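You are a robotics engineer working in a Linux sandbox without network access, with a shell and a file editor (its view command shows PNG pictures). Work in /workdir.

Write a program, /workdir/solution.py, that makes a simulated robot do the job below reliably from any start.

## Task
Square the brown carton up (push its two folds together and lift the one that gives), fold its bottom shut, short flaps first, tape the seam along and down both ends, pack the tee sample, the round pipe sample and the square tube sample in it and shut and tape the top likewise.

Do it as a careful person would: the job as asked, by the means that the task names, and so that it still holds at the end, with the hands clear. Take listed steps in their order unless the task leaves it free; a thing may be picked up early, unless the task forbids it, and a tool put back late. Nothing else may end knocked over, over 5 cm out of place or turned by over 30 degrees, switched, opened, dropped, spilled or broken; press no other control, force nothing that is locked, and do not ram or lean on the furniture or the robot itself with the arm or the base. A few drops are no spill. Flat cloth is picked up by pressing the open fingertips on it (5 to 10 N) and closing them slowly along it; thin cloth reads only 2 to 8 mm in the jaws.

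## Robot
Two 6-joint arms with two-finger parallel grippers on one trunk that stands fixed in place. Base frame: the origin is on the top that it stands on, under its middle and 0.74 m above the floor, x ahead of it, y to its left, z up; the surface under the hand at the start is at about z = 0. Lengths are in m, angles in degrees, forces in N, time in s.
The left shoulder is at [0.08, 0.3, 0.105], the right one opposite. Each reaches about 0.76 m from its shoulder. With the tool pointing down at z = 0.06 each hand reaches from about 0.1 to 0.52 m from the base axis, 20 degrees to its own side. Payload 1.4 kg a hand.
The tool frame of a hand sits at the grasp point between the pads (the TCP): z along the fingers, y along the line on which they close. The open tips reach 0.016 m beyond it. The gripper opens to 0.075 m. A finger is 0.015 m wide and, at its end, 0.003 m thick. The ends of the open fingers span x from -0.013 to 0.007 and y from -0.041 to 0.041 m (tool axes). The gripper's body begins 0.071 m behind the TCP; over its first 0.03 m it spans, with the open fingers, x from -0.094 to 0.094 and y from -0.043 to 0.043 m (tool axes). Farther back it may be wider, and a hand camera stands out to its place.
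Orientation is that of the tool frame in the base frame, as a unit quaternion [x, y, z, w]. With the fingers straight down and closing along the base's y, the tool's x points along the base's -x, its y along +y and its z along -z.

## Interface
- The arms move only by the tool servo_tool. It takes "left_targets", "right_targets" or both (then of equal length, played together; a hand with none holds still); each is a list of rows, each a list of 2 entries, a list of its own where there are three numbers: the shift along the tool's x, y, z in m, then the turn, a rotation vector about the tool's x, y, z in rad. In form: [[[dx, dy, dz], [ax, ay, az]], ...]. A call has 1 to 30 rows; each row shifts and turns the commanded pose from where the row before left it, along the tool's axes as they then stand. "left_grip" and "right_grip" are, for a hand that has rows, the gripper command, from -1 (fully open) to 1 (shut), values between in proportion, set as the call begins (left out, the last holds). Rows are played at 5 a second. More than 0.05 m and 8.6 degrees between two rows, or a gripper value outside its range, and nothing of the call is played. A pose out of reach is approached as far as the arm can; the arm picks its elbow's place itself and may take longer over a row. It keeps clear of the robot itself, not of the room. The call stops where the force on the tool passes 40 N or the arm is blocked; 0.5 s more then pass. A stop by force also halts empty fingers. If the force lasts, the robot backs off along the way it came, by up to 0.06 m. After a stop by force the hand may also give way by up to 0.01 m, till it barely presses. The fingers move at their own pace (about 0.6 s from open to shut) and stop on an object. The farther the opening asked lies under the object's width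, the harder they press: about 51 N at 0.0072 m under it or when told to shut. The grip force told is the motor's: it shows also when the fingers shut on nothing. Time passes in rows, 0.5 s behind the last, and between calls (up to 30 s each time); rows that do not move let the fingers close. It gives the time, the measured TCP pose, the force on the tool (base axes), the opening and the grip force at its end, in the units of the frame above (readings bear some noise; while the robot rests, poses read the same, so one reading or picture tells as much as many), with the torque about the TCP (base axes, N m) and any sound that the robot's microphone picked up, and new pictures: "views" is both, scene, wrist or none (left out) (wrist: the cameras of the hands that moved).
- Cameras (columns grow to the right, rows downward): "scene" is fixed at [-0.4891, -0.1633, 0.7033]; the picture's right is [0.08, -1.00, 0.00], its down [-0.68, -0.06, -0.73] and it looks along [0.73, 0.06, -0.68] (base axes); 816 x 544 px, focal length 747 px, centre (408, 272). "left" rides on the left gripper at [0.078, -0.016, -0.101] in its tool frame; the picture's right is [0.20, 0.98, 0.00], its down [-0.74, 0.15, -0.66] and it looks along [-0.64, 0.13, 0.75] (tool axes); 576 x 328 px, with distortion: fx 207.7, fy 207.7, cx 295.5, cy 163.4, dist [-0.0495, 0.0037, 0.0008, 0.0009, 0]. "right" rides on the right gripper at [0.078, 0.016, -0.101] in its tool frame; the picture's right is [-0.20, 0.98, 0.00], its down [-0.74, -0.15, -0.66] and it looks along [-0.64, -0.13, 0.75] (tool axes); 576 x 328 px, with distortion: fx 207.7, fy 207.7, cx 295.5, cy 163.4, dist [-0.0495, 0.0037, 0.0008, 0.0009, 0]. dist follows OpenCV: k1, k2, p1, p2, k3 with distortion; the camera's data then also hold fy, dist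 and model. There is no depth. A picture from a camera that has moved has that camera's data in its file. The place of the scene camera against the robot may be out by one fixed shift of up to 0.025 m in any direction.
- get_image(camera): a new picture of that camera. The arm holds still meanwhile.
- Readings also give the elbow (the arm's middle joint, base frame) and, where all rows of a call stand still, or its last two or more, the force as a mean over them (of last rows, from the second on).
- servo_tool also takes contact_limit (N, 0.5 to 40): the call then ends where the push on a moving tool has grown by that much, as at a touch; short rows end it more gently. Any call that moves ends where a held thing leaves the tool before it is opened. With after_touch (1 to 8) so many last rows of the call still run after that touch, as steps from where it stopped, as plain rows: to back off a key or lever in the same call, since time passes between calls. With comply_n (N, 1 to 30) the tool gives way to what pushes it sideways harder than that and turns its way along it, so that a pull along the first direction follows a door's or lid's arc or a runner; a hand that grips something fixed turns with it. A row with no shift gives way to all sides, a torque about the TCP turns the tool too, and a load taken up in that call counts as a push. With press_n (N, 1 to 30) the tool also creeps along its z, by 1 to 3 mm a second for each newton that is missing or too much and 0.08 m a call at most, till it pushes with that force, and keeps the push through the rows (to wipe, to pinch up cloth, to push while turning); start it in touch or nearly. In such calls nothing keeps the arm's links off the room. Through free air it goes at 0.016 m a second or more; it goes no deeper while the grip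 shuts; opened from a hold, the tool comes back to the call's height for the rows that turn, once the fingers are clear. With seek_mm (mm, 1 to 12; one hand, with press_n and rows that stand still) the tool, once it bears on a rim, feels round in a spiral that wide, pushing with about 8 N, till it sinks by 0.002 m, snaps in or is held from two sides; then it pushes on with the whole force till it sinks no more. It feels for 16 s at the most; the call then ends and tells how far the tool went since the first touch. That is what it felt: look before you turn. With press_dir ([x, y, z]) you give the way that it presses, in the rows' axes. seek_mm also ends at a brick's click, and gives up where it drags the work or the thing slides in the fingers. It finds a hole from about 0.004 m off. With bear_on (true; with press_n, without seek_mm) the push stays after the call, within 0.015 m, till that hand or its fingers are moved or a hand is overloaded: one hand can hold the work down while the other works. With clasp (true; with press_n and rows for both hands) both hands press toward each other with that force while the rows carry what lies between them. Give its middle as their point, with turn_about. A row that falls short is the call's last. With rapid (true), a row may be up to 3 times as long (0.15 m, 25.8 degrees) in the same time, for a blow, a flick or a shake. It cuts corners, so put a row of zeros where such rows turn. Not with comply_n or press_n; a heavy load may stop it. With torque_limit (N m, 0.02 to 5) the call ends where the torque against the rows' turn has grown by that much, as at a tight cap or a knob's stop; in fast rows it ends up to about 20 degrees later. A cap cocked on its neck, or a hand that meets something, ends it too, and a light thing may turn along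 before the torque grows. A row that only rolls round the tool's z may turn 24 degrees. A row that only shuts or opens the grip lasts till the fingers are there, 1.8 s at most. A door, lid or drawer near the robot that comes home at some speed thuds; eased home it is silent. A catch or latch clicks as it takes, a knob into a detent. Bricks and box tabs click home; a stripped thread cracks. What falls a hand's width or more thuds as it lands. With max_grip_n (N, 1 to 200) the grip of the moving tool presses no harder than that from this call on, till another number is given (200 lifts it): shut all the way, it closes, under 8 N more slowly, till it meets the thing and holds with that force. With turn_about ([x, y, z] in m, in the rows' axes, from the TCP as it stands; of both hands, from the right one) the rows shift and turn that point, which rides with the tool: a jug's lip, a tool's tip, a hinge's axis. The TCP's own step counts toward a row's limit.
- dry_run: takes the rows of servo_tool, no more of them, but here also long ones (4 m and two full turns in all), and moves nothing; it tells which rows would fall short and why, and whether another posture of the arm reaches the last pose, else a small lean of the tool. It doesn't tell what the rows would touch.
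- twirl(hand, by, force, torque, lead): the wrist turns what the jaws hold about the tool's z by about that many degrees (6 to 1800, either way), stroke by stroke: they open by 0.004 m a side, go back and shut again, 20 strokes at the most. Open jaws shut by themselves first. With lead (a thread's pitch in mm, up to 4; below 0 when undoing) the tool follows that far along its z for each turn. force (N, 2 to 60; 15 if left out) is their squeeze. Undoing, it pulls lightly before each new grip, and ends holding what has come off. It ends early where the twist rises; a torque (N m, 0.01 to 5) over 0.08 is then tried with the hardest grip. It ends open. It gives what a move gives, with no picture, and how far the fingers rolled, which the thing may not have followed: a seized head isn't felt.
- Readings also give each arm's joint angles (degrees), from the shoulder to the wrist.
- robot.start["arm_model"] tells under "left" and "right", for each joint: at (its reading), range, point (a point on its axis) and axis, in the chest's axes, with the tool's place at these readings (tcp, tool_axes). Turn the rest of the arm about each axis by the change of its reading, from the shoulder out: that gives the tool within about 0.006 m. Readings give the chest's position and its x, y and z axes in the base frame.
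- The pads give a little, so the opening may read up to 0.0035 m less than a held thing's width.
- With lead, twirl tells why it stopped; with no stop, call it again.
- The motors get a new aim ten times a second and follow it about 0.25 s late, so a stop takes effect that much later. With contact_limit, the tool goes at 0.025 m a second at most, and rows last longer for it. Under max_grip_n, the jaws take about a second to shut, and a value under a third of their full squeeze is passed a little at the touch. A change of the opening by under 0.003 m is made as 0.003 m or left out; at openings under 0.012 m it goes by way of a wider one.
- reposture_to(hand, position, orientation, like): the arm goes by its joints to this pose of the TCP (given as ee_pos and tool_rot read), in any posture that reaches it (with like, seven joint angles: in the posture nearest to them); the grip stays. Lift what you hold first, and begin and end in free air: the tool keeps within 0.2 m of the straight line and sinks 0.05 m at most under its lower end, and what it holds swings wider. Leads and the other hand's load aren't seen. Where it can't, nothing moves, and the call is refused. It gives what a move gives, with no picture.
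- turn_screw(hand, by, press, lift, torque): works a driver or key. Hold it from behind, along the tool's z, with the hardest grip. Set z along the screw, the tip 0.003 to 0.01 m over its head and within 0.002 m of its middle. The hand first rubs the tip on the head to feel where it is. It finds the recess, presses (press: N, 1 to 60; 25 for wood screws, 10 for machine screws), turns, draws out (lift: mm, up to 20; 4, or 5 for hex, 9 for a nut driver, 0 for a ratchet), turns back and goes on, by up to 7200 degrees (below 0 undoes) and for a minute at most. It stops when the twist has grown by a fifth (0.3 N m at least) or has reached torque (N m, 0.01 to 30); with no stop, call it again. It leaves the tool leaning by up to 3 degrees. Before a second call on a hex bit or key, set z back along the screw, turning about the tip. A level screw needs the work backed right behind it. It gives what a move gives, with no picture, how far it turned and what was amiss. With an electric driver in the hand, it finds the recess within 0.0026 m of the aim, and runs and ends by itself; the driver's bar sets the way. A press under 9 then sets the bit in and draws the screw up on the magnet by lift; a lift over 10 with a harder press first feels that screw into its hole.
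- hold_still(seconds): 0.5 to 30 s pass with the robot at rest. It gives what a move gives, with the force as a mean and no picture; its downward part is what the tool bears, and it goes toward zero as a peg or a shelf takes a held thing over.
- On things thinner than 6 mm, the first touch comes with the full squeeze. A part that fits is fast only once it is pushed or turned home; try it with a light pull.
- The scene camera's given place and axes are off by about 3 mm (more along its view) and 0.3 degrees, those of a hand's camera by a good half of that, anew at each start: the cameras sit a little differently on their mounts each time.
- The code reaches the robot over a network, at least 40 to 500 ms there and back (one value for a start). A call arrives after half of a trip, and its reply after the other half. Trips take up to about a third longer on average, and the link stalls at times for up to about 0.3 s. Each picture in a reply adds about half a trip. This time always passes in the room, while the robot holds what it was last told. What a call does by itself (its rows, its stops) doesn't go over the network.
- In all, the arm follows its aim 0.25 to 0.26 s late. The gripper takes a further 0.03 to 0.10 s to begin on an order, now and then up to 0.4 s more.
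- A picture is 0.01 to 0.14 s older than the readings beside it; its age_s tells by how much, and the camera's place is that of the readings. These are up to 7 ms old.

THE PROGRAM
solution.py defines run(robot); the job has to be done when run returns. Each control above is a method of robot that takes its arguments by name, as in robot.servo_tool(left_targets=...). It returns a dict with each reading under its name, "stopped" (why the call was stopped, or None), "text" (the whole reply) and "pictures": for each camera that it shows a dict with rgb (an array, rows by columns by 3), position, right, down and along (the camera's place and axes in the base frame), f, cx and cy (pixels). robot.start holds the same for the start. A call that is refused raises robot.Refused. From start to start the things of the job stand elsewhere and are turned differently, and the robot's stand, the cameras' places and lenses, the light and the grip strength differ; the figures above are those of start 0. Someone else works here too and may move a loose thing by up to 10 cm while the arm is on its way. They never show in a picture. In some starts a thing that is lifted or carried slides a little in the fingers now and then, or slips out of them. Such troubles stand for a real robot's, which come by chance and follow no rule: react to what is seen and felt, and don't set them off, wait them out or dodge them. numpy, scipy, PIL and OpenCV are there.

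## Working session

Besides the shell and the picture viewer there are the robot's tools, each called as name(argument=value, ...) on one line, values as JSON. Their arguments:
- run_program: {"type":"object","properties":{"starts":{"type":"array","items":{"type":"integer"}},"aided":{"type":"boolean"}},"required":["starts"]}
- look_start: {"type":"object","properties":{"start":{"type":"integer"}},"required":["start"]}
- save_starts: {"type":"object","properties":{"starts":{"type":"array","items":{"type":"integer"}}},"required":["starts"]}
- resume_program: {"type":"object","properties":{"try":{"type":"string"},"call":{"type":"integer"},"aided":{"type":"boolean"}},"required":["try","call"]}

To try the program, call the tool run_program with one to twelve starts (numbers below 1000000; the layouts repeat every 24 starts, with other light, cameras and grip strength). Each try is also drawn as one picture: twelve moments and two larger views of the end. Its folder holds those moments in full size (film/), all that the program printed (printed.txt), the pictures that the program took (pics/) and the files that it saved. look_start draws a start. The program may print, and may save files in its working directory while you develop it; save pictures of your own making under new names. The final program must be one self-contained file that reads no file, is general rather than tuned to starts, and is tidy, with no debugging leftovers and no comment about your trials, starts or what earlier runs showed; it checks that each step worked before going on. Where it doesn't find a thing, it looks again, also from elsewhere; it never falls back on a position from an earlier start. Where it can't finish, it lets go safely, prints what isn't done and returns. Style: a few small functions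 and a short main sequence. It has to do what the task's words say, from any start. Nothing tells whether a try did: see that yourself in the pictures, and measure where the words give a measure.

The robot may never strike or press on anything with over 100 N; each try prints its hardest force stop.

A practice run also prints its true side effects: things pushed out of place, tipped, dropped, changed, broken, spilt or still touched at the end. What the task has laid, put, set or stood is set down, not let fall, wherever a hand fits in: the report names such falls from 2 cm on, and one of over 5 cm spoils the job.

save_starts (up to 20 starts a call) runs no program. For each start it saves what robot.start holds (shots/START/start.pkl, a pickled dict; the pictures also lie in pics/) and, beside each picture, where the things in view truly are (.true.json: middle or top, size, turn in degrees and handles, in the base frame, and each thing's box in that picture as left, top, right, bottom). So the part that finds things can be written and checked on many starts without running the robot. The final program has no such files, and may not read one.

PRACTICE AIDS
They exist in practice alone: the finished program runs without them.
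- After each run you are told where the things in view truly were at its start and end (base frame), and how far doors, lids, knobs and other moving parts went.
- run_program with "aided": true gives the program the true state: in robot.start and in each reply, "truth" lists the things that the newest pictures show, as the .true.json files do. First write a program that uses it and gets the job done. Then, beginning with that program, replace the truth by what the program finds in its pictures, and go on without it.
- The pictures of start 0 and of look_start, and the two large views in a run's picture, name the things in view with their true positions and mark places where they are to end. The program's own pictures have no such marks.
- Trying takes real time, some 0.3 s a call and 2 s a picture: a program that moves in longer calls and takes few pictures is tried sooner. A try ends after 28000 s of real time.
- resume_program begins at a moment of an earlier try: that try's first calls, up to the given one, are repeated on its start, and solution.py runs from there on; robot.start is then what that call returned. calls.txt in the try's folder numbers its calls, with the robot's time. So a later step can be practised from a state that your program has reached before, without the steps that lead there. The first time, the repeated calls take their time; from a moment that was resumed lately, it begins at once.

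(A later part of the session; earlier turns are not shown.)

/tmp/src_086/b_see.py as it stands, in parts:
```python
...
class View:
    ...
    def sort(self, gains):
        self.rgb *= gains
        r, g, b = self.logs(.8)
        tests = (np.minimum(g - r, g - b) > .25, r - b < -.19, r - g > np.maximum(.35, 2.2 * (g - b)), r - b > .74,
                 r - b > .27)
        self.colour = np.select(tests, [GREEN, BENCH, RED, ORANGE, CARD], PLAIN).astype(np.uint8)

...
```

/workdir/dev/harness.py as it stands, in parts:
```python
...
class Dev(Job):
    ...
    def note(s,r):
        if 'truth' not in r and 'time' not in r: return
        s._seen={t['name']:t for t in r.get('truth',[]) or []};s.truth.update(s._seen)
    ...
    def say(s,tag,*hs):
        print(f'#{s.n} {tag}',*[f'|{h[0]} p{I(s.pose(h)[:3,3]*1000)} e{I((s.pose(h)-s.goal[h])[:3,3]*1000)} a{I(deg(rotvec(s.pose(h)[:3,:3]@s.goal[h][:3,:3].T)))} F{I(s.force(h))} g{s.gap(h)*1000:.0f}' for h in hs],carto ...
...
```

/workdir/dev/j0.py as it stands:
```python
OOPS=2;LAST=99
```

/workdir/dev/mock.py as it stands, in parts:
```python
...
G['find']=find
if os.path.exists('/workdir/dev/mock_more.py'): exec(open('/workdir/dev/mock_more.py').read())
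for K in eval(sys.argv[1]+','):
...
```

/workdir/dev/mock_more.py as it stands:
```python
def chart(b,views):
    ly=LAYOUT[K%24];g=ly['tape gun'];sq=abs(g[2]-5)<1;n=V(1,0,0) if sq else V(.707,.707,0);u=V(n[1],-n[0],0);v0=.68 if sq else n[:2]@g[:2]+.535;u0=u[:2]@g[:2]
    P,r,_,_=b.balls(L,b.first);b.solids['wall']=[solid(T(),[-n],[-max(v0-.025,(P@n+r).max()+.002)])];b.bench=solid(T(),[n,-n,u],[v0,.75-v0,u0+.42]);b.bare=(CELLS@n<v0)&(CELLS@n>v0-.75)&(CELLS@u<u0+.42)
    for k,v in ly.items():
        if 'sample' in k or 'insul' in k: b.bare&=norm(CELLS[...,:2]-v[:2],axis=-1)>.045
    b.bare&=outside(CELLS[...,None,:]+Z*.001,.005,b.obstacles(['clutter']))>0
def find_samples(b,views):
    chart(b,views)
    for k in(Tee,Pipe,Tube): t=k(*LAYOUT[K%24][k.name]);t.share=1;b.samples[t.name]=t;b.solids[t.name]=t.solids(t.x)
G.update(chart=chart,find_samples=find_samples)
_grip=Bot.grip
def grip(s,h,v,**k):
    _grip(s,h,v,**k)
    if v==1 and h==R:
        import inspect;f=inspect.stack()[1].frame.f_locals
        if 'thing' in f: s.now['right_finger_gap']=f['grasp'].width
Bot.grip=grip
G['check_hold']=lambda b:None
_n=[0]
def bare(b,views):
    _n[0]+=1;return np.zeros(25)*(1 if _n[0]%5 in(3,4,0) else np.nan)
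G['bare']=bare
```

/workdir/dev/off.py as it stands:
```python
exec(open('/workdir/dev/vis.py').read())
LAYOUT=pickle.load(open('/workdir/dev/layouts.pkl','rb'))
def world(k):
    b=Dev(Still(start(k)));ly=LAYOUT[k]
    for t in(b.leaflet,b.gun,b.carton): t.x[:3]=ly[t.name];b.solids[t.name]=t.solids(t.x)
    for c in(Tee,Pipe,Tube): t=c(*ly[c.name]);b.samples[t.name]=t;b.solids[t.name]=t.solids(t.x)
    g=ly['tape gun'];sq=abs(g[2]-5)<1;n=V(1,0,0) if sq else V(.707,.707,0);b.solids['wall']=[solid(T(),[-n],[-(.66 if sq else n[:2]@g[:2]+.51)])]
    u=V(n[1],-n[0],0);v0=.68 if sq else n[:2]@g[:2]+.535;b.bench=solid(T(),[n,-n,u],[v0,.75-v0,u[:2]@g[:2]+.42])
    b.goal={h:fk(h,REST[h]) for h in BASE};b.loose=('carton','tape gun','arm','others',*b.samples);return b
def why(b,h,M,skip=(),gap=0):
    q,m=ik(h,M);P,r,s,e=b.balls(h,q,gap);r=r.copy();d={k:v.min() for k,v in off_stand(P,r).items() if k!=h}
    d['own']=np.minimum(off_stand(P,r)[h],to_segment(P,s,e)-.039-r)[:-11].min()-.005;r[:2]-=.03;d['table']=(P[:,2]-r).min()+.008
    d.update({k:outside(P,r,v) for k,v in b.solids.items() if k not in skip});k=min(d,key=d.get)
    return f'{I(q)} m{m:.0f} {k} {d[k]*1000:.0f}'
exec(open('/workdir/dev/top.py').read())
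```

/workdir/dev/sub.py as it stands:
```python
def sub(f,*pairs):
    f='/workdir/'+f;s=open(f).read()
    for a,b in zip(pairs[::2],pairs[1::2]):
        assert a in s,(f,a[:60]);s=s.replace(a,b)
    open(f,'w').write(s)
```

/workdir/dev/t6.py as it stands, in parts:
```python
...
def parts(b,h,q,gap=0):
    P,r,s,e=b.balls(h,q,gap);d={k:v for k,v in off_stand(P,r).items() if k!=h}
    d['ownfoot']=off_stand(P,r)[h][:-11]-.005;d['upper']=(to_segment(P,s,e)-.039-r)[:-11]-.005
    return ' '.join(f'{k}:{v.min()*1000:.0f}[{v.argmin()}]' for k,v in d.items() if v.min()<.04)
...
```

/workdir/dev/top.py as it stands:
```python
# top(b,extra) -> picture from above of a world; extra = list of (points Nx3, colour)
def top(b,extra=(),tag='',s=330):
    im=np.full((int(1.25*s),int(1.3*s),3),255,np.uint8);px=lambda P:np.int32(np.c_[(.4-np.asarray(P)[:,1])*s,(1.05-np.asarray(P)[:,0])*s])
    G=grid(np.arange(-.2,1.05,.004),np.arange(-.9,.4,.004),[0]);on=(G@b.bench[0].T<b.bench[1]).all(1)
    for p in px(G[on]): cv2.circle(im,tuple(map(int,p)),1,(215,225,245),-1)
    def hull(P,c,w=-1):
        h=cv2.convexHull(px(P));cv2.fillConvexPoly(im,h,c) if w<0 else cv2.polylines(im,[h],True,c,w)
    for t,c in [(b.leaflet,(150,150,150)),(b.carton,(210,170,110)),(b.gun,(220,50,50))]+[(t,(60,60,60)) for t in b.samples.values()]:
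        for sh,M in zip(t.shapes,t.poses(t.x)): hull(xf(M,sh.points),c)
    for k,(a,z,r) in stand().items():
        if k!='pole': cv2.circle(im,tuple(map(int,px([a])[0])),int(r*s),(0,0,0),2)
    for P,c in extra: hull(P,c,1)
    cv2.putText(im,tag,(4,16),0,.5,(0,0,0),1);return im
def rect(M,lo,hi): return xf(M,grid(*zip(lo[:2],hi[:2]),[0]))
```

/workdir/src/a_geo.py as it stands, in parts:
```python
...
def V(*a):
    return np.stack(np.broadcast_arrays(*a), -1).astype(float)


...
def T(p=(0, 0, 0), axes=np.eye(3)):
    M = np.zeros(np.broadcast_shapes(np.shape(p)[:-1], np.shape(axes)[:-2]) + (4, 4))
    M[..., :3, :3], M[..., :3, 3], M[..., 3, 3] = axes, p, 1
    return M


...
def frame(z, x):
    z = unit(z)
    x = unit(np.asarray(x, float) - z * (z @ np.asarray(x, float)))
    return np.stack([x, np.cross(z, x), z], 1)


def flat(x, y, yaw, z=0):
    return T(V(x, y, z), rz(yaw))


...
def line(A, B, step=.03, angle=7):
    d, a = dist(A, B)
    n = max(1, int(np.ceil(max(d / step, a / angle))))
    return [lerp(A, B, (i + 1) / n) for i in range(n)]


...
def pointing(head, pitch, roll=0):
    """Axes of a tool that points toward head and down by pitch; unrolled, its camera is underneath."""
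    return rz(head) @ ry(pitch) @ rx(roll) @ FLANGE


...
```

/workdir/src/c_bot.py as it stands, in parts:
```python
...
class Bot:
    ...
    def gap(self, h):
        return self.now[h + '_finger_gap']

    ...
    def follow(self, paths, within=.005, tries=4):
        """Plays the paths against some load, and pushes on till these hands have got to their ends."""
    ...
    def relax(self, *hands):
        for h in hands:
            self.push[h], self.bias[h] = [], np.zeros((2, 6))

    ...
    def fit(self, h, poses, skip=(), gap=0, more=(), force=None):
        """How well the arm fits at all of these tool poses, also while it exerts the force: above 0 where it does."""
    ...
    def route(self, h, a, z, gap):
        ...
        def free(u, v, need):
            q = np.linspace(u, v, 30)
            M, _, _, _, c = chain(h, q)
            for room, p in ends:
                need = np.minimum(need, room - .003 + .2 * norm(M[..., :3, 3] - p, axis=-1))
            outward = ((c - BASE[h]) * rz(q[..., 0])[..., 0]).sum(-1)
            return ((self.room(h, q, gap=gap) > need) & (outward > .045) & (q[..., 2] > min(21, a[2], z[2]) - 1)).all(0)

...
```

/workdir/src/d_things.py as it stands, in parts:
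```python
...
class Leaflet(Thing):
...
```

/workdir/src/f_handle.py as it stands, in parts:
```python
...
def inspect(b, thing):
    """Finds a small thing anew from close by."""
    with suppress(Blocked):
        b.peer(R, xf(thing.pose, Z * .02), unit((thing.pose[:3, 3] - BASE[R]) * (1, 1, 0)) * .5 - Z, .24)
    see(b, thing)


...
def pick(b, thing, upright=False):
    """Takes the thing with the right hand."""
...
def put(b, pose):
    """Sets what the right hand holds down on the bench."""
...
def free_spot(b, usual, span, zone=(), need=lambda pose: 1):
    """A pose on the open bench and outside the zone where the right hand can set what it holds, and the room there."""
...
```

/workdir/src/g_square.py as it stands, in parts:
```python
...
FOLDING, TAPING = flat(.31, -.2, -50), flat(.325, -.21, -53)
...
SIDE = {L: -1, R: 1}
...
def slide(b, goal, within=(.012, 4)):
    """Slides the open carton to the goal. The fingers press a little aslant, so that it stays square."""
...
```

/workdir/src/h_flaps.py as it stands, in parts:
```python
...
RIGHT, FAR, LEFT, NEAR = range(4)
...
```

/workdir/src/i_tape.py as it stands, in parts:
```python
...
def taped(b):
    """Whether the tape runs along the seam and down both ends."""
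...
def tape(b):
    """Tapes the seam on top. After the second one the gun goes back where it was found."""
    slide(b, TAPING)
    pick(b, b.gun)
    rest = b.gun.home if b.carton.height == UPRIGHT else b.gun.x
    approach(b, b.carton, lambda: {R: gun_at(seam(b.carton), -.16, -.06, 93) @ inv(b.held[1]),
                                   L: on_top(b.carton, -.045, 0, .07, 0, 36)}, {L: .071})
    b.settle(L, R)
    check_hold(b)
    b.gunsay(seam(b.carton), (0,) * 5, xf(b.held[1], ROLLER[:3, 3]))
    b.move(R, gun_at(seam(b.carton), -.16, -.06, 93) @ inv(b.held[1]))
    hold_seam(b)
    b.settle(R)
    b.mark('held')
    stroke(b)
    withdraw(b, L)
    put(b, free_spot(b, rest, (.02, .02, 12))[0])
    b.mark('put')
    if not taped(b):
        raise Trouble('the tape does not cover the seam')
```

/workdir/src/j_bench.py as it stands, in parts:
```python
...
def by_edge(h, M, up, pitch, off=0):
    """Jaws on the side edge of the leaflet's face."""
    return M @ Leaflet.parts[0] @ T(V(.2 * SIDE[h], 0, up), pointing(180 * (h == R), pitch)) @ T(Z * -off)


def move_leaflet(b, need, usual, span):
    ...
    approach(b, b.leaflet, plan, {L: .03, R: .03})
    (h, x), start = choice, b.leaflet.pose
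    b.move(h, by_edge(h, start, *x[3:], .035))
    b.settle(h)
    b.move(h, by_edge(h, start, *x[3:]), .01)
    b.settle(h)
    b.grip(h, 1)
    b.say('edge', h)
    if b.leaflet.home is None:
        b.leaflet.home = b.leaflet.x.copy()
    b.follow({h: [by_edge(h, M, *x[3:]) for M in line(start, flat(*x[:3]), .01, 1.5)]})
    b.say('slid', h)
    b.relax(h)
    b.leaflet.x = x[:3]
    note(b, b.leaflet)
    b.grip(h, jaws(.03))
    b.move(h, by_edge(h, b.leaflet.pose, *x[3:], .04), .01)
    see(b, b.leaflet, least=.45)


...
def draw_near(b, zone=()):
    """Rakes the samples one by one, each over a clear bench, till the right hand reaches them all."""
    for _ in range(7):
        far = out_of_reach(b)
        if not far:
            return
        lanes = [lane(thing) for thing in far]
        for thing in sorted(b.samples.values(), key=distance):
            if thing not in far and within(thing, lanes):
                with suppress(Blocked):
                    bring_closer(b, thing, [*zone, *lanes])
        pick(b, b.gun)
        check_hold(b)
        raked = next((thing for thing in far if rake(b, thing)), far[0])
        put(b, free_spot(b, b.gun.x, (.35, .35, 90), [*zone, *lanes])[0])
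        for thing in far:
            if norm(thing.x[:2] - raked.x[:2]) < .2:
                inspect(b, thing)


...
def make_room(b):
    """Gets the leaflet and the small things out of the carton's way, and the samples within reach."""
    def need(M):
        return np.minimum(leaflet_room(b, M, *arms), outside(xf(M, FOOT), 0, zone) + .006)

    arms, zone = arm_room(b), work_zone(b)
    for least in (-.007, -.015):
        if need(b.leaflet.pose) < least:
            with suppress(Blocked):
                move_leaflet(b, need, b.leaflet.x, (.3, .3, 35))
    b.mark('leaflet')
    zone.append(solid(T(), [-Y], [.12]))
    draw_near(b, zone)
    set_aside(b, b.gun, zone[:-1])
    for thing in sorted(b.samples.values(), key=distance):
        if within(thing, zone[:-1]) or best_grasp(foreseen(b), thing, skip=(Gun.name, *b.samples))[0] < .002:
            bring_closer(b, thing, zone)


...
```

```bash
cd /workdir && cat > /tmp/t.py <<'P'
exec(open('/workdir/dev/off.py').read())
b=world(22)
def be(h,M,up,p,off,roll,dh=0): return M @ Leaflet.parts[0] @ T(V(.2 * SIDE[h], 0, up), pointing(180 * (h == R)+dh, p,roll)) @ T(Z * -off)
for M in (b.leaflet.pose,flat(.53,.1,-95),flat(.5,.13,-100),flat(.52,.12,-105)):
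  for h in (R,):
   for roll in (0,180):
    best=[]
    for up in np.arange(.03,.29,.02):
        for pitch in range(-15,43 if roll else 33,3):
            hand=[be(h,P,up,pitch,off,roll) for off in (0,.032) for P in (M,)]
            best.append((float(b.fit(h,hand,('leaflet','arm'),.03)),up,pitch))
    best.sort(reverse=True)
    for r,up,p in best[:1]: print(roll,round(r,3),round(up,2),p,why(b,h,be(h,M,up,p,0,roll),('leaflet',),.03),'|',why(b,h,be(h,M,up,p,.032,roll),('leaflet',),.03))
P
python3 /tmp/t.py
```

```text
0 -0.015 0.07 30 (-17,28,100,81,-59,-92) m7 round pipe sample -5 | (-22,30,94,91,-57,-100) m-3 tape gun 0
180 -0.007 0.09 39 (-24,30,105,80,-47,80) m8 round pipe sample -4 | (-28,31,98,88,-45,75) m0 round pipe sample 14
0 0.037 0.09 24 (9,39,79,56,-69,-54) m19 table 46 | (5,41,72,70,-69,-65) m18 table 58
180 0.018 0.07 42 (7,42,84,67,-52,108) m10 table 29 | (4,43,78,76,-51,102) m12 table 48
0 0.056 0.13 30 (15,27,87,45,-62,-37) m26 carton 73 | (11,28,82,56,-63,-45) m25 carton 88
180 -0.016 0.21 42 (11,34,67,80,-53,122) m-4 carton 100 | (7,37,59,91,-53,116) m-3 carton 99
0 0.059 0.13 30 (15,24,93,35,-60,-28) m28 carton 73 | (11,23,90,45,-61,-36) m27 carton 88
180 -0.031 0.25 42 (9,35,58,84,-53,127) m-9 wall 88 | (5,39,47,96,-53,121) m-8 wall 84
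```

```bash
cd /workdir && cat > /tmp/p3.py <<'P'
exec(open('dev/sub.py').read())
sub('src/j_bench.py','''    if b.leaflet.home is None:
        b.leaflet.home = b.leaflet.x.copy()
    b.follow({h: [by_edge(h, M, *x[3:]) for M in line(start, flat(*x[:3]), .01, 1.5)]})
    b.say('slid', h)
    b.relax(h)
    b.leaflet.x = x[:3]
    note(b, b.leaflet)
''','''    if b.gap(h) > .001:
        if b.leaflet.home is None:
            b.leaflet.home = b.leaflet.x.copy()
        b.follow({h: [by_edge(h, M, *x[3:]) for M in line(start, flat(*x[:3]), .01, 1.5)]})
        b.say('slid', h)
        b.relax(h)
        b.leaflet.x = x[:3]
        note(b, b.leaflet)
''',"for least in (-.007, -.015):","for least in (-.007, -.012, -.02):")
sub('src/i_tape.py','''    slide(b, TAPING)
    pick(b, b.gun)
''','''    if b.carton.x[4 + NEAR] > 80 and taped(b):
        return
    slide(b, TAPING)
    pick(b, b.gun)
''')
sub('dev/mock_more.py',"    if v==1 and h==R:\n        import inspect;f=inspect.stack()[1].frame.f_locals\n","    if v==1:\n        import inspect;f=inspect.stack()[1].frame.f_locals\n        if 'choice' in f: s.now[h+'_finger_gap']=.003\n")
P
python3 /tmp/p3.py && ./mk.sh dev/j0.py && timeout 570 dev/mm.sh 2,3 4,9 "START|TROUBLE|ENOUGH|Not done|Error|error|File|packed|! reach|! room|#leaflet|#rake|#spot"
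```

```text
START 2 125s: #leaflet left (373,67,-25,75,28) -0.004; ! room #16 left -0.009; ! room #18 left -0.009; ! room #19 left -0.022; ! room #20 left -0.009; #spot tee (464,-588,33) 0.012; #rake tube (-1,20,10,160) 0.017; #spot gun (509,-434,45) -0.003; #spot gun (515,-433,46) -0.001; #spot gun (514,-433,46) -0.002; #spot pipe (365,-501,-165) 0.014; #spot tube (396,-407,52) 0.012; #spot gun (436,-445,50) 0.019; The carton is packed and taped.;
START 3 145s: #spot tee (432,-603,73) 0.013; #spot pipe (485,-516,62) 0.007; #rake tube (3,27,10,159) 0.015; #spot gun (536,-311,69) 0.012; #spot gun (545,-316,68) 0.011; #spot gun (460,-401,84) 0.013; #spot tube (379,-495,160) 0.011; #spot gun (404,-415,49) 0.012; The carton is packed and taped.;
START 4 114s: #leaflet left (417,95,-43,206,21) 0.008; ! room #16 left -0.005; ! room #18 left -0.005; ! room #20 left -0.005; #spot gun (489,-512,43) 0.012; #spot pipe (312,-498,-162) 0.014; #spot gun (489,-512,43) 0.016; #spot tee (404,-394,204) 0.008; #spot tube (321,-438,-26) 0.012; #spot gun (404,-415,49) 0.012; #leaflet left (405,39,-46,197,19) 0.021; ! reach left (24,-50,110,80,58,66) -1.9 12 22; ! room #792 left -0.027; The carton is packed and taped.;
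START 9 148s: #leaflet left (415,90,-41,221,16) 0.002; #spot gun (444,-546,48) 0.012; #spot pipe (325,-509,-106) 0.013; #spot gun (444,-546,48) 0.014; #spot tee (273,-406,127) 0.013; #spot tube (309,-433,-41) 0.012; #spot gun (401,-480,50) 0.025; #leaflet left (421,34,-35,212,18) 0.022; ! room #790 left -0.016; The carton is packed and taped.;
```

```bash
cd /workdir && cat > /tmp/p4.py <<'P'
exec(open('dev/sub.py').read())
sub('src/j_bench.py','''        put(b, free_spot(b, b.gun.x, (.35, .35, 90), [*zone, *lanes])[0])
''','''        del lanes[far.index(raked)]
        put(b, free_spot(b, b.gun.x, (.35, .35, 90), [*zone, *lanes])[0])
''')
sub('src/c_bot.py',"(outward > .045)","(outward > .048)")
P
python3 /tmp/p4.py && ./mk.sh dev/j0.py && sed -i 's/OOPS=2/OOPS=3/' dev/j0.py && ./mk.sh dev/j0.py && LAST=1 && cp dev/j0.py /tmp/j0 && echo "OOPS=3;LAST=1" > /tmp/j1.py && ./mk.sh /tmp/j1.py && timeout 500 dev/mm.sh 2,3,7,8,12,13,14 15,16,17,18,20,23,19 "START|TROUBLE|ENOUGH|Not done|Error|error|File|packed|! reach|#leaflet|#rake|#spot"; ./mk.sh dev/j0.py
```

```text
START 2 28s: #leaflet left (373,67,-25,75,28) -0.004; #spot tee (464,-588,33) 0.012; #rake tube (-1,20,10,160) 0.017; #spot gun (510,-436,44) -0.0; #spot gun (508,-437,45) -0.001;
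START 3 24s: #spot tee (432,-603,73) 0.013; #spot pipe (485,-516,62) 0.007; #rake tube (3,27,10,159) 0.015; #spot gun (539,-309,66) 0.012;
START 7 14s: #rake tee (-6,22,11,160) 0.015; #spot gun (474,-525,46) 0.012;
START 8 13s: #spot gun (449,-539,40) 0.013; #spot tee (327,-538,-155) 0.011;
START 12 47s: #leaflet left (441,115,-48,141,16) 0.024; #rake tube (0,18,10,139) 0.019; #spot gun (435,-574,36) 0.012; #rake tee (0,18,10,160) 0.034; #spot gun (435,-574,36) 0.017; #rake tee (0,17,10,119) 0.017; #spot gun (435,-574,36) 0.017; #rake pipe (-25,23,9,158) 0.015; #spot gun (435,-574,36) 0.017;
START 13 22s: #spot tee (287,-512,-45) 0.013; #rake tube (0,18,10,160) 0.035; #spot gun (412,-587,60) 0.013;
START 14 31s: #leaflet left (454,47,-53,117,16) 0.022; #rake tube (0,18,10,160) 0.024; #spot gun (462,-545,41) 0.013; #spot tee (325,-524,176) 0.008;
START 15 20s: #leaflet left (538,30,-38,139,13) 0.022; #rake tee (0,18,10,160) 0.031; #spot gun (462,-541,55) 0.013; #spot tee (527,-262,109) 0.012;
START 16 31s: #leaflet left (474,33,-40,154,17) 0.024; #rake tube (0,18,10,160) 0.017; #spot gun (451,-550,51) 0.013; #rake tube (0,18,10,160) 0.017; #spot gun (444,-580,44) 0.013; #spot pipe (506,-358,-122) 0.01;
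START 17 21s: #rake tee (-31,24,3,141) 0.015; #spot gun (488,-514,46) 0.012; #spot pipe (311,-499,144) 0.013; #spot tee (524,-279,67) 0.005;
START 18 15s: #rake tube (23,34,8,163) 0.015; #spot gun (450,-535,39) 0.013;
START 20 34s: #leaflet left (395,85,-21,136,19) 0.019; #spot tee (531,-217,122) 0.012; #spot pipe (421,-577,-23) 0.011; #rake tube (1,20,11,161) 0.017; #spot gun (524,-418,72) 0.006; #rake tube (0,18,10,160) 0.023; #spot gun (486,-519,66) -0.004; ! reach right (-36,65,26,88,10,83) -0.5 1 2;
START 23 33s: #leaflet left (416,67,-39,191,28) 0.005; #rake tee (-13,28,11,159) 0.015; #spot gun (452,-539,45) 0.012; #spot tube (306,-509,75) 0.013; #rake tee (0,18,10,160) 0.031; #spot gun (452,-539,45) 0.012;
START 19 15s: #leaflet left (447,36,-46,167,17) 0.025; #spot gun (452,-539,47) 0.012;
```

run_program(starts=[0,1,2,3,4,6,9,10,13,16,19,20], aided=true)

```text
start 0: the program ran to its end; ended at 721 s after 466 calls; force stops 0; side effects: none; picture: runs/087_start0/film.png
truly, at the start (base frame, m): brown carton middle [0.103, -0.145, 0.002], turned -45.0 degrees; tee sample middle [0.693, -0.204, 0.018], turned -148.0 degrees; brown carton inside top [0.071, -0.176, 0.079], turned -45.0 degrees; round pipe sample middle [0.582, -0.17, 0.019], turned -133.0 degrees; square tube sample middle [0.753, -0.38, 0.015], turned 40.0 degrees; red tape gun middle [0.401, -0.41, 0.029], turned 50.0 degrees; brown carton back top flap middle [0.271, -0.188, 0.011], turned to 0.0 degrees (shut 90.0, open 0.0); brown carton back wall middle [0.209, -0.251, 0.011], turned to 178.0 degrees (shut 90.0, open 0.0); brown carton back bottom flap middle [0.146, -0.314, 0.011], turned to 0.0 degrees (shut 90.0, open 0.0); leaflet middle [0.404, 0.04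, 0.133], turned -44.0 degrees; brown carton front top flap middle [0.165, -0.082, 0.002], turned to 0.0 degrees (shut 90.0, open 0.0); insulating tape middle [0.697, -0.477, 0.01], turned -51.0 degrees; brown carton left top flap middle [0.138, -0.06, 0.008], turned to 0.0 degrees (shut 90.0, open 0.0); brown carton left wall middle [0.078, -0.12, 0.008], turned to 2.0 degrees (shut 90.0, open 0.0); brown carton front bottom flap middle [0.04, -0.208, 0.002], turned to 0.0 degrees (shut 90.0, open 0.0); brown carton left bottom flap middle [0.018, -0.18, 0.008], turned to 0.0 degrees (shut 90.0, open 0.0)
truly, at the end (base frame, m): brown carton middle [0.274, -0.204, 0.002], turned -50.0 degrees; tee sample middle [0.693, -0.204, 0.018], turned -148.0 degrees; round pipe sample middle [0.582, -0.17, 0.019], turned -133.0 degrees; square tube sample middle [0.698, -0.331, 0.015], turned 19.0 degrees; brown carton left wall middle [0.208, -0.125, 0.078], turned to 82.7 degrees (shut 90.0, open 0.0); brown carton left top flap middle [0.274, -0.072, 0.078], turned to 3.5 degrees (shut 90.0, open 0.0); brown carton left bottom flap middle [0.143, -0.18, 0.078], turned to 0.2 degrees (shut 90.0, open 0.0); brown carton front bottom flap middle [0.205, -0.261, 0.002], turned to 0.2 degrees (shut 90.0, open 0.0); brown carton back wall middle [0.286, -0.218, 0.154], turned to 97.3 degrees (shut 90.0, open 0.0); brown carton back top flap middle [0.354, -0.161, 0.155], turned to -0.9 degrees (shut 90.0, open 0.0); brown carton back bottom flap middle [0.218, -0.275, 0.154], turned to 0.4 degrees (shut 90.0, open 0.0); leaflet middle [0.404, 0.04, 0.133], turned -44.0 degrees; brown carton right wall middle [0.352, -0.296, 0.078], turned to 82.7 degrees (shut 90.0, open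 0.0); brown carton right top flap middle [0.417, -0.242, 0.078], turned to -0.0 degrees (shut 90.0, open 0.0); brown carton right bottom flap middle [0.286, -0.351, 0.078], turned to -0.0 degrees (shut 90.0, open 0.0); red tape gun middle [0.466, -0.528, 0.029], turned 41.0 degrees
truly, parts that move: brown carton back top flap turns from 90 (shut) to 0 (open) degrees: 0 at the start, -0.9 to 0.4 on the way, -0.9 at the end; brown carton back wall turns from 90 (shut) to 0 (open) degrees: 178 at the start, 45 to 178 on the way, 97.3 at the end; brown carton back bottom flap turns from 90 (shut) to 0 (open) degrees: 0 at the start, 0 to 0.4 on the way, 0.4 at the end; brown carton front top flap turns from 90 (shut) to 0 (open) degrees: 0 at the start, -0.4 to 0.9 on the way, -0.4 at the end; brown carton left top flap turns from 90 (shut) to 0 (open) degrees: 0 at the start, 0 to 16 on the way, 3.5 at the end; brown carton left wall turns from 90 (shut) to 0 (open) degrees: 2 at the start, 2 to 135 on the way, 82.7 at the end; brown carton front bottom flap turns from 90 (shut) to 0 (open) degrees: 0 at the start, 0 to 0.2 on the way, 0.2 at the end; brown carton left bottom flap turns from 90 (shut) to 0 (open) degrees: 0 at the start, 0 to 0.2 on the way, 0.2 at the end

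start 1: the program ran to its end; ended at 980 s after 617 calls; force stops 1, the hardest at 40 N; side effects: pressed on wally- with the arm or base; picture: runs/087_start1/film.png
truly, at the start (base frame, m): brown carton middle [0.096, -0.172, 0.002], turned -45.0 degrees; tee sample middle [0.486, -0.305, 0.018], turned 126.0 degrees; brown carton inside top [0.064, -0.203, 0.079], turned -45.0 degrees; round pipe sample middle [0.355, -0.142, 0.019], turned 141.0 degrees; square tube sample middle [0.765, -0.46, 0.015], turned -106.0 degrees; brown carton right bottom flap middle [0.165, -0.363, 0.004], turned to -0.0 degrees (shut 90.0, open 0.0); brown carton back bottom flap middle [0.137, -0.341, 0.011], turned to 0.0 degrees (shut 90.0, open 0.0); red tape gun middle [0.471, -0.551, 0.029], turned 50.0 degrees; brown carton right wall middle [0.225, -0.304, 0.004], turned to 2.0 degrees (shut 90.0, open 0.0); leaflet middle [0.499, -0.042, 0.133], turned -54.0 degrees; brown carton back wall middle [0.201, -0.278, 0.011], turned to 178.0 degrees (shut 90.0, open 0.0); brown carton left top flap middle [0.132, -0.087, 0.008], turned to 0.0 degrees (shut 90.0, open 0.0); brown carton front top flap middle [0.159, -0.109, 0.002], turned to 0.0 degrees (shut 90.0, open 0.0); brown carton right top flap middle [0.286, -0.244, 0.004], turned to -0.0 degrees (shut 90.0, open 0.0); brown carton back top flap middle [0.264, -0.216, 0.011], turned to 0.0 degrees (shut 90.0, open 0.0); brown carton front bottom flap middle [0.032, -0.234, 0.002], turned to 0.0 degrees (shut 90.0, open 0.0)
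truly, at the end (base frame, m): brown carton middle [0.113, -0.074, 0.127], turned -55.0 degrees; tee sample middle [0.528, -0.363, 0.018], turned 107.0 degrees; brown carton inside top [0.176, -0.03, 0.171], turned -55.0 degrees; round pipe sample middle [0.315, -0.493, 0.019], turned 165.0 degrees; square tube sample middle [0.648, -0.459, 0.015], turned -54.0 degrees; brown carton left wall middle [0.114, 0.059, 0.127], turned to 87.4 degrees (shut 90.0, open 0.0); brown carton front bottom flap middle [0.113, -0.074, 0.215], turned to -0.3 degrees (shut 90.0, open 0.0); brown carton left top flap middle [0.114, 0.058, 0.042], turned to 1.4 degrees (shut 90.0, open 0.0); brown carton left bottom flap middle [0.134, 0.027, 0.176], turned to 85.3 degrees (shut 90.0, open 0.0); brown carton right bottom flap middle [0.223, -0.095, 0.188], turned to 67.2 degrees (shut 90.0, open 0.0); brown carton back bottom flap middle [0.242, 0.009, 0.215], turned to 0.2 degrees (shut 90.0, open 0.0); brown carton front top flap middle [0.113, -0.074, 0.038], turned to 0.8 degrees (shut 90.0, open 0.0); brown carton back wall middle [0.242, 0.009, 0.127], turned to 92.6 degrees (shut 90.0, open 0.0); brown carton back top flap middle [0.242, 0.008, 0.038], turned to 0.8 degrees (shut 90.0, open 0.0); leaflet middle [0.499, -0.042, 0.133], turned -54.0 degrees
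truly, parts that move: brown carton right bottom flap turns from 90 (shut) to 0 (open) degrees: -0 at the start, -0.1 to 113.2 on the way, 67.2 at the end; brown carton back bottom flap turns from 90 (shut) to 0 (open) degrees: 0 at the start, -1.7 to 0.6 on the way, 0.2 at the end; brown carton right wall turns from 90 (shut) to 0 (open) degrees: 2 at the start, 2 to 135 on the way, 87.4 at the end; brown carton back wall turns from 90 (shut) to 0 (open) degrees: 178 at the start, 45 to 178 on the way, 92.6 at the end; brown carton left top flap turns from 90 (shut) to 0 (open) degrees: 0 at the start, 0 to 13.1 on the way, 1.4 at the end; brown carton front top flap turns from 90 (shut) to 0 (open) degrees: 0 at the start, 0 to 1.2 on the way, 0.8 at the end; brown carton right top flap turns from 90 (shut) to 0 (open) degrees: -0 at the start, -0.1 to -0 on the way, -0 at the end; brown carton back top flap turns from 90 (shut) to 0 (open) degrees: 0 at the start, 0 to 0.9 on the way, 0.8 at the end

start 2: the program ran to its end; ended at 1165 s after 712 calls; force stops 0; side effects: lab carton is still touched; lab carton back bottom is still touched; picture: runs/087_start2/film.png
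truly, at the start (base frame, m): brown carton middle [0.127, -0.162, 0.002], turned -49.0 degrees; tee sample middle [0.682, -0.295, 0.018], turned 40.0 degrees; brown carton inside top [0.093, -0.192, 0.079], turned -49.0 degrees; round pipe sample middle [0.562, -0.283, 0.019], turned -63.0 degrees; square tube sample middle [0.789, -0.232, 0.015], turned 58.0 degrees; red tape gun middle [0.436, -0.445, 0.029], turned 50.0 degrees; brown carton back top flap middle [0.292, -0.217, 0.011], turned to 0.0 degrees (shut 90.0, open 0.0); leaflet middle [0.356, 0.05, 0.133], turned -33.0 degrees; brown carton back wall middle [0.225, -0.276, 0.011], turned to 178.0 degrees (shut 90.0, open 0.0); brown carton back bottom flap middle [0.158, -0.334, 0.011], turned to 0.0 degrees (shut 90.0, open 0.0); brown carton front top flap middle [0.194, -0.104, 0.002], turned to 0.0 degrees (shut 90.0, open 0.0); brown carton left top flap middle [0.168, -0.08, 0.008], turned to 0.0 degrees (shut 90.0, open 0.0); brown carton left wall middle [0.104, -0.136, 0.008], turned to 2.0 degrees (shut 90.0, open 0.0); brown carton front bottom flap middle [0.06, -0.221, 0.002], turned to 0.0 degrees (shut 90.0, open 0.0); brown carton left bottom flap middle [0.04, -0.192, 0.008], turned to 0.0 degrees (shut 90.0, open 0.0); insulating tape middle [0.732, -0.513, 0.01], turned -51.0 degrees
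truly, at the end (base frame, m): brown carton middle [0.249, -0.269, 0.126], turned -46.0 degrees; tee sample middle [0.298, -0.497, 0.018], turned 34.0 degrees; brown carton inside top [0.304, -0.215, 0.171], turned -46.0 degrees; round pipe sample middle [0.562, -0.283, 0.019], turned -63.0 degrees; square tube sample middle [0.362, -0.567, 0.015], turned 14.0 degrees; brown carton back bottom flap middle [0.351, -0.161, 0.215], turned to 8.7 degrees (shut 90.0, open 0.0); brown carton front bottom flap middle [0.249, -0.269, 0.215], turned to -0.6 degrees (shut 90.0, open 0.0); brown carton left bottom flap middle [0.251, -0.159, 0.172], turned to 92.9 degrees (shut 90.0, open 0.0); brown carton back wall middle [0.355, -0.157, 0.127], turned to 87.8 degrees (shut 90.0, open 0.0); brown carton left wall middle [0.224, -0.133, 0.127], turned to 92.2 degrees (shut 90.0, open 0.0); brown carton right bottom flap middle [0.354, -0.268, 0.187], turned to 69.4 degrees (shut 90.0, open 0.0); brown carton front top flap middle [0.25, -0.268, 0.038], turned to 2.1 degrees (shut 90.0, open 0.0); brown carton left top flap middle [0.225, -0.134, 0.042], turned to 3.2 degrees (shut 90.0, open 0.0); brown carton right wall middle [0.38, -0.293, 0.127], turned to 92.2 degrees (shut 90.0, open 0.0); brown carton back top flap middle [0.356, -0.156, 0.038], turned to -1.4 degrees (shut 90.0, open 0.0); brown carton right top flap middle [0.38, -0.293, 0.042], turned to 0.0 degrees (shut 90.0, open 0.0)
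truly, parts that move: brown carton back top flap turns from 90 (shut) to 0 (open) degrees: 0 at the start, -2.4 to 0.8 on the way, -1.4 at the end; brown carton back wall turns from 90 (shut) to 0 (open) degrees: 178 at the start, 45 to 178 on the way, 87.8 at the end; brown carton back bottom flap turns from 90 (shut) to 0 (open) degrees: 0 at the start, -1.7 to 16.1 on the way, 8.7 at the end; brown carton front top flap turns from 90 (shut) to 0 (open) degrees: 0 at the start, -0.3 to 2.8 on the way, 2.1 at the end; brown carton left top flap turns from 90 (shut) to 0 (open) degrees: 0 at the start, 0 to 15.8 on the way, 3.2 at the end; brown carton left wall turns from 90 (shut) to 0 (open) degrees: 2 at the start, 2 to 135 on the way, 92.2 at the end; brown carton front bottom flap turns from 90 (shut) to 0 (open) degrees: 0 at the start, -0.7 to 0.1 on the way, -0.6 at the end; brown carton left bottom flap turns from 90 (shut) to 0 (open) degrees: 0 at the start, 0 to 157.2 on the way, 92.9 at the end

start 3: the program ran to its end; ended at 1229 s after 652 calls; force stops 0; side effects: lab carton left bottom is still touched; picture: runs/087_start3/film.png
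truly, at the start (base frame, m): brown carton middle [0.103, -0.145, 0.002], turned -45.0 degrees; tee sample middle [0.602, -0.254, 0.018], turned 140.0 degrees; brown carton inside top [0.071, -0.176, 0.079], turned -45.0 degrees; round pipe sample middle [0.634, -0.385, 0.019], turned 24.0 degrees; square tube sample middle [0.807, -0.35, 0.015], turned 139.0 degrees; red tape gun middle [0.401, -0.41, 0.029], turned 50.0 degrees; brown carton back top flap middle [0.271, -0.188, 0.011], turned to 0.0 degrees (shut 90.0, open 0.0); brown carton back wall middle [0.209, -0.251, 0.011], turned to 178.0 degrees (shut 90.0, open 0.0); brown carton back bottom flap middle [0.146, -0.314, 0.011], turned to 0.0 degrees (shut 90.0, open 0.0); leaflet middle [0.404, 0.044, 0.133], turned -45.0 degrees; brown carton front top flap middle [0.165, -0.082, 0.002], turned to 0.0 degrees (shut 90.0, open 0.0); brown carton left top flap middle [0.138, -0.06, 0.008], turned to 0.0 degrees (shut 90.0, open 0.0); insulating tape middle [0.697, -0.477, 0.01], turned -51.0 degrees; brown carton left wall middle [0.078, -0.12, 0.008], turned to 2.0 degrees (shut 90.0, open 0.0); brown carton front bottom flap middle [0.04, -0.208, 0.002], turned to 0.0 degrees (shut 90.0, open 0.0); brown carton left bottom flap middle [0.018, -0.18, 0.008], turned to 0.0 degrees (shut 90.0, open 0.0)
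truly, at the end (base frame, m): brown carton middle [0.202, -0.193, 0.127], turned -46.0 degrees; tee sample middle [0.401, -0.57, 0.018], turned -179.0 degrees; brown carton inside top [0.257, -0.139, 0.171], turned -46.0 degrees; round pipe sample middle [0.304, -0.597, 0.019], turned 21.0 degrees; square tube sample middle [0.707, -0.376, 0.015], turned 68.0 degrees; brown carton left bottom flap middle [0.198, -0.081, 0.145], turned to 137.4 degrees (shut 90.0, open 0.0); brown carton left wall middle [0.181, -0.061, 0.127], turned to 87.9 degrees (shut 90.0, open 0.0); brown carton right bottom flap middle [0.313, -0.195, 0.187], turned to 69.2 degrees (shut 90.0, open 0.0); brown carton right wall middle [0.338, -0.221, 0.127], turned to 87.9 degrees (shut 90.0, open 0.0); brown carton back wall middle [0.316, -0.089, 0.127], turned to 92.1 degrees (shut 90.0, open 0.0); brown carton left top flap middle [0.181, -0.062, 0.042], turned to 0.7 degrees (shut 90.0, open 0.0); brown carton back bottom flap middle [0.316, -0.089, 0.215], turned to -1.1 degrees (shut 90.0, open 0.0); brown carton front bottom flap middle [0.202, -0.194, 0.215], turned to -1.3 degrees (shut 90.0, open 0.0); brown carton back top flap middle [0.316, -0.09, 0.038], turned to 0.6 degrees (shut 90.0, open 0.0); brown carton front top flap middle [0.203, -0.193, 0.038], turned to 0.6 degrees (shut 90.0, open 0.0); brown carton right top flap middle [0.337, -0.221, 0.042], turned to 0.1 degrees (shut 90.0, open 0.0)
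truly, parts that move: brown carton back top flap turns from 90 (shut) to 0 (open) degrees: 0 at the start, 0 to 0.6 on the way, 0.6 at the end; brown carton back wall turns from 90 (shut) to 0 (open) degrees: 178 at the start, 45 to 178 on the way, 92.1 at the end; brown carton back bottom flap turns from 90 (shut) to 0 (open) degrees: 0 at the start, -1.8 to 0.9 on the way, -1.1 at the end; brown carton front top flap turns from 90 (shut) to 0 (open) degrees: 0 at the start, 0 to 1.1 on the way, 0.6 at the end; brown carton left top flap turns from 90 (shut) to 0 (open) degrees: 0 at the start, -0.1 to 14.5 on the way, 0.7 at the end; brown carton left wall turns from 90 (shut) to 0 (open) degrees: 2 at the start, 2 to 135 on the way, 87.9 at the end; brown carton front bottom flap turns from 90 (shut) to 0 (open) degrees: 0 at the start, -1.5 to 0.9 on the way, -1.3 at the end; brown carton left bottom flap turns from 90 (shut) to 0 (open) degrees: 0 at the start, -0.1 to 157 on the way, 137.4 at the end

start 4: the program ran to its end; ended at 1145 s after 639 calls; force stops 0; side effects: lab carton is still touched; lab carton back bottom is still touched; picture: runs/087_start4/film.png
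truly, at the start (base frame, m): brown carton middle [0.103, -0.145, 0.002], turned -45.0 degrees; tee sample middle [0.677, -0.174, 0.018], turned 154.0 degrees; brown carton inside top [0.071, -0.176, 0.079], turned -45.0 degrees; round pipe sample middle [0.319, -0.12, 0.019], turned -164.0 degrees; square tube sample middle [0.663, -0.305, 0.015], turned -29.0 degrees; red tape gun middle [0.401, -0.41, 0.029], turned 50.0 degrees; brown carton back top flap middle [0.271, -0.188, 0.011], turned to 0.0 degrees (shut 90.0, open 0.0); brown carton back wall middle [0.209, -0.251, 0.011], turned to 178.0 degrees (shut 90.0, open 0.0); brown carton back bottom flap middle [0.146, -0.314, 0.011], turned to 0.0 degrees (shut 90.0, open 0.0); leaflet middle [0.403, 0.041, 0.133], turned -44.0 degrees; brown carton front top flap middle [0.165, -0.082, 0.002], turned to 0.0 degrees (shut 90.0, open 0.0); brown carton left top flap middle [0.138, -0.06, 0.008], turned to 0.0 degrees (shut 90.0, open 0.0); insulating tape middle [0.697, -0.477, 0.01], turned -51.0 degrees; brown carton left wall middle [0.078, -0.12, 0.008], turned to 2.0 degrees (shut 90.0, open 0.0); brown carton front bottom flap middle [0.04, -0.208, 0.002], turned to 0.0 degrees (shut 90.0, open 0.0); brown carton left bottom flap middle [0.018, -0.18, 0.008], turned to 0.0 degrees (shut 90.0, open 0.0)
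truly, at the end (base frame, m): brown carton middle [0.244, -0.267, 0.126], turned -46.0 degrees; tee sample middle [0.677, -0.174, 0.018], turned 154.0 degrees; brown carton inside top [0.299, -0.214, 0.171], turned -46.0 degrees; round pipe sample middle [0.323, -0.513, 0.019], turned -137.0 degrees; square tube sample middle [0.663, -0.305, 0.015], turned -29.0 degrees; brown carton back bottom flap middle [0.345, -0.162, 0.215], turned to 11.8 degrees (shut 90.0, open 0.0); brown carton front bottom flap middle [0.244, -0.267, 0.215], turned to -0.0 degrees (shut 90.0, open 0.0); brown carton left bottom flap middle [0.247, -0.158, 0.171], turned to 93.8 degrees (shut 90.0, open 0.0); brown carton back wall middle [0.35, -0.156, 0.127], turned to 87.7 degrees (shut 90.0, open 0.0); brown carton left wall middle [0.22, -0.131, 0.127], turned to 92.3 degrees (shut 90.0, open 0.0); brown carton right bottom flap middle [0.349, -0.267, 0.185], turned to 71.6 degrees (shut 90.0, open 0.0); brown carton front top flap middle [0.245, -0.266, 0.038], turned to 2.4 degrees (shut 90.0, open 0.0); brown carton right wall middle [0.375, -0.292, 0.127], turned to 92.3 degrees (shut 90.0, open 0.0); brown carton left top flap middle [0.221, -0.133, 0.042], turned to 3.6 degrees (shut 90.0, open 0.0); brown carton back top flap middle [0.351, -0.155, 0.038], turned to -1.4 degrees (shut 90.0, open 0.0); brown carton right top flap middle [0.375, -0.292, 0.042], turned to -0.0 degrees (shut 90.0, open 0.0)
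truly, parts that move: brown carton back top flap turns from 90 (shut) to 0 (open) degrees: 0 at the start, -2.9 to 0.7 on the way, -1.4 at the end; brown carton back wall turns from 90 (shut) to 0 (open) degrees: 178 at the start, 45 to 178 on the way, 87.7 at the end; brown carton back bottom flap turns from 90 (shut) to 0 (open) degrees: 0 at the start, -0.8 to 19.4 on the way, 11.8 at the end; brown carton front top flap turns from 90 (shut) to 0 (open) degrees: 0 at the start, 0 to 2.8 on the way, 2.4 at the end; brown carton left top flap turns from 90 (shut) to 0 (open) degrees: 0 at the start, 0 to 17.9 on the way, 3.6 at the end; brown carton left wall turns from 90 (shut) to 0 (open) degrees: 2 at the start, 2 to 135 on the way, 92.3 at the end; brown carton front bottom flap turns from 90 (shut) to 0 (open) degrees: 0 at the start, 0 to 0.2 on the way, -0 at the end; brown carton left bottom flap turns from 90 (shut) to 0 (open) degrees: 0 at the start, 0 to 155.1 on the way, 93.8 at the end

start 6: the program ran to its end; ended at 1002 s after 633 calls; force stops 1, the hardest at 40 N; side effects: lab carton left bottom is still touched; picture: runs/087_start6/film.png
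truly, at the start (base frame, m): brown carton middle [0.122, -0.18, 0.002], turned -42.0 degrees; tee sample middle [0.618, -0.309, 0.018], turned 47.0 degrees; brown carton inside top [0.092, -0.213, 0.079], turned -42.0 degrees; round pipe sample middle [0.369, -0.138, 0.019], turned 59.0 degrees; square tube sample middle [0.687, -0.201, 0.015], turned 175.0 degrees; red tape gun middle [0.401, -0.41, 0.029], turned 50.0 degrees; brown carton back top flap middle [0.293, -0.215, 0.011], turned to 0.0 degrees (shut 90.0, open 0.0); brown carton back wall middle [0.233, -0.28, 0.011], turned to 178.0 degrees (shut 90.0, open 0.0); brown carton back bottom flap middle [0.173, -0.346, 0.011], turned to 0.0 degrees (shut 90.0, open 0.0); leaflet middle [0.396, 0.066, 0.133], turned -40.0 degrees; brown carton front top flap middle [0.182, -0.114, 0.002], turned to 0.0 degrees (shut 90.0, open 0.0); brown carton left top flap middle [0.153, -0.093, 0.008], turned to 0.0 degrees (shut 90.0, open 0.0); brown carton left wall middle [0.096, -0.156, 0.008], turned to 2.0 degrees (shut 90.0, open 0.0); brown carton front bottom flap middle [0.062, -0.245, 0.002], turned to 0.0 degrees (shut 90.0, open 0.0); insulating tape middle [0.697, -0.477, 0.01], turned -51.0 degrees; brown carton left bottom flap middle [0.039, -0.219, 0.008], turned to 0.0 degrees (shut 90.0, open 0.0)
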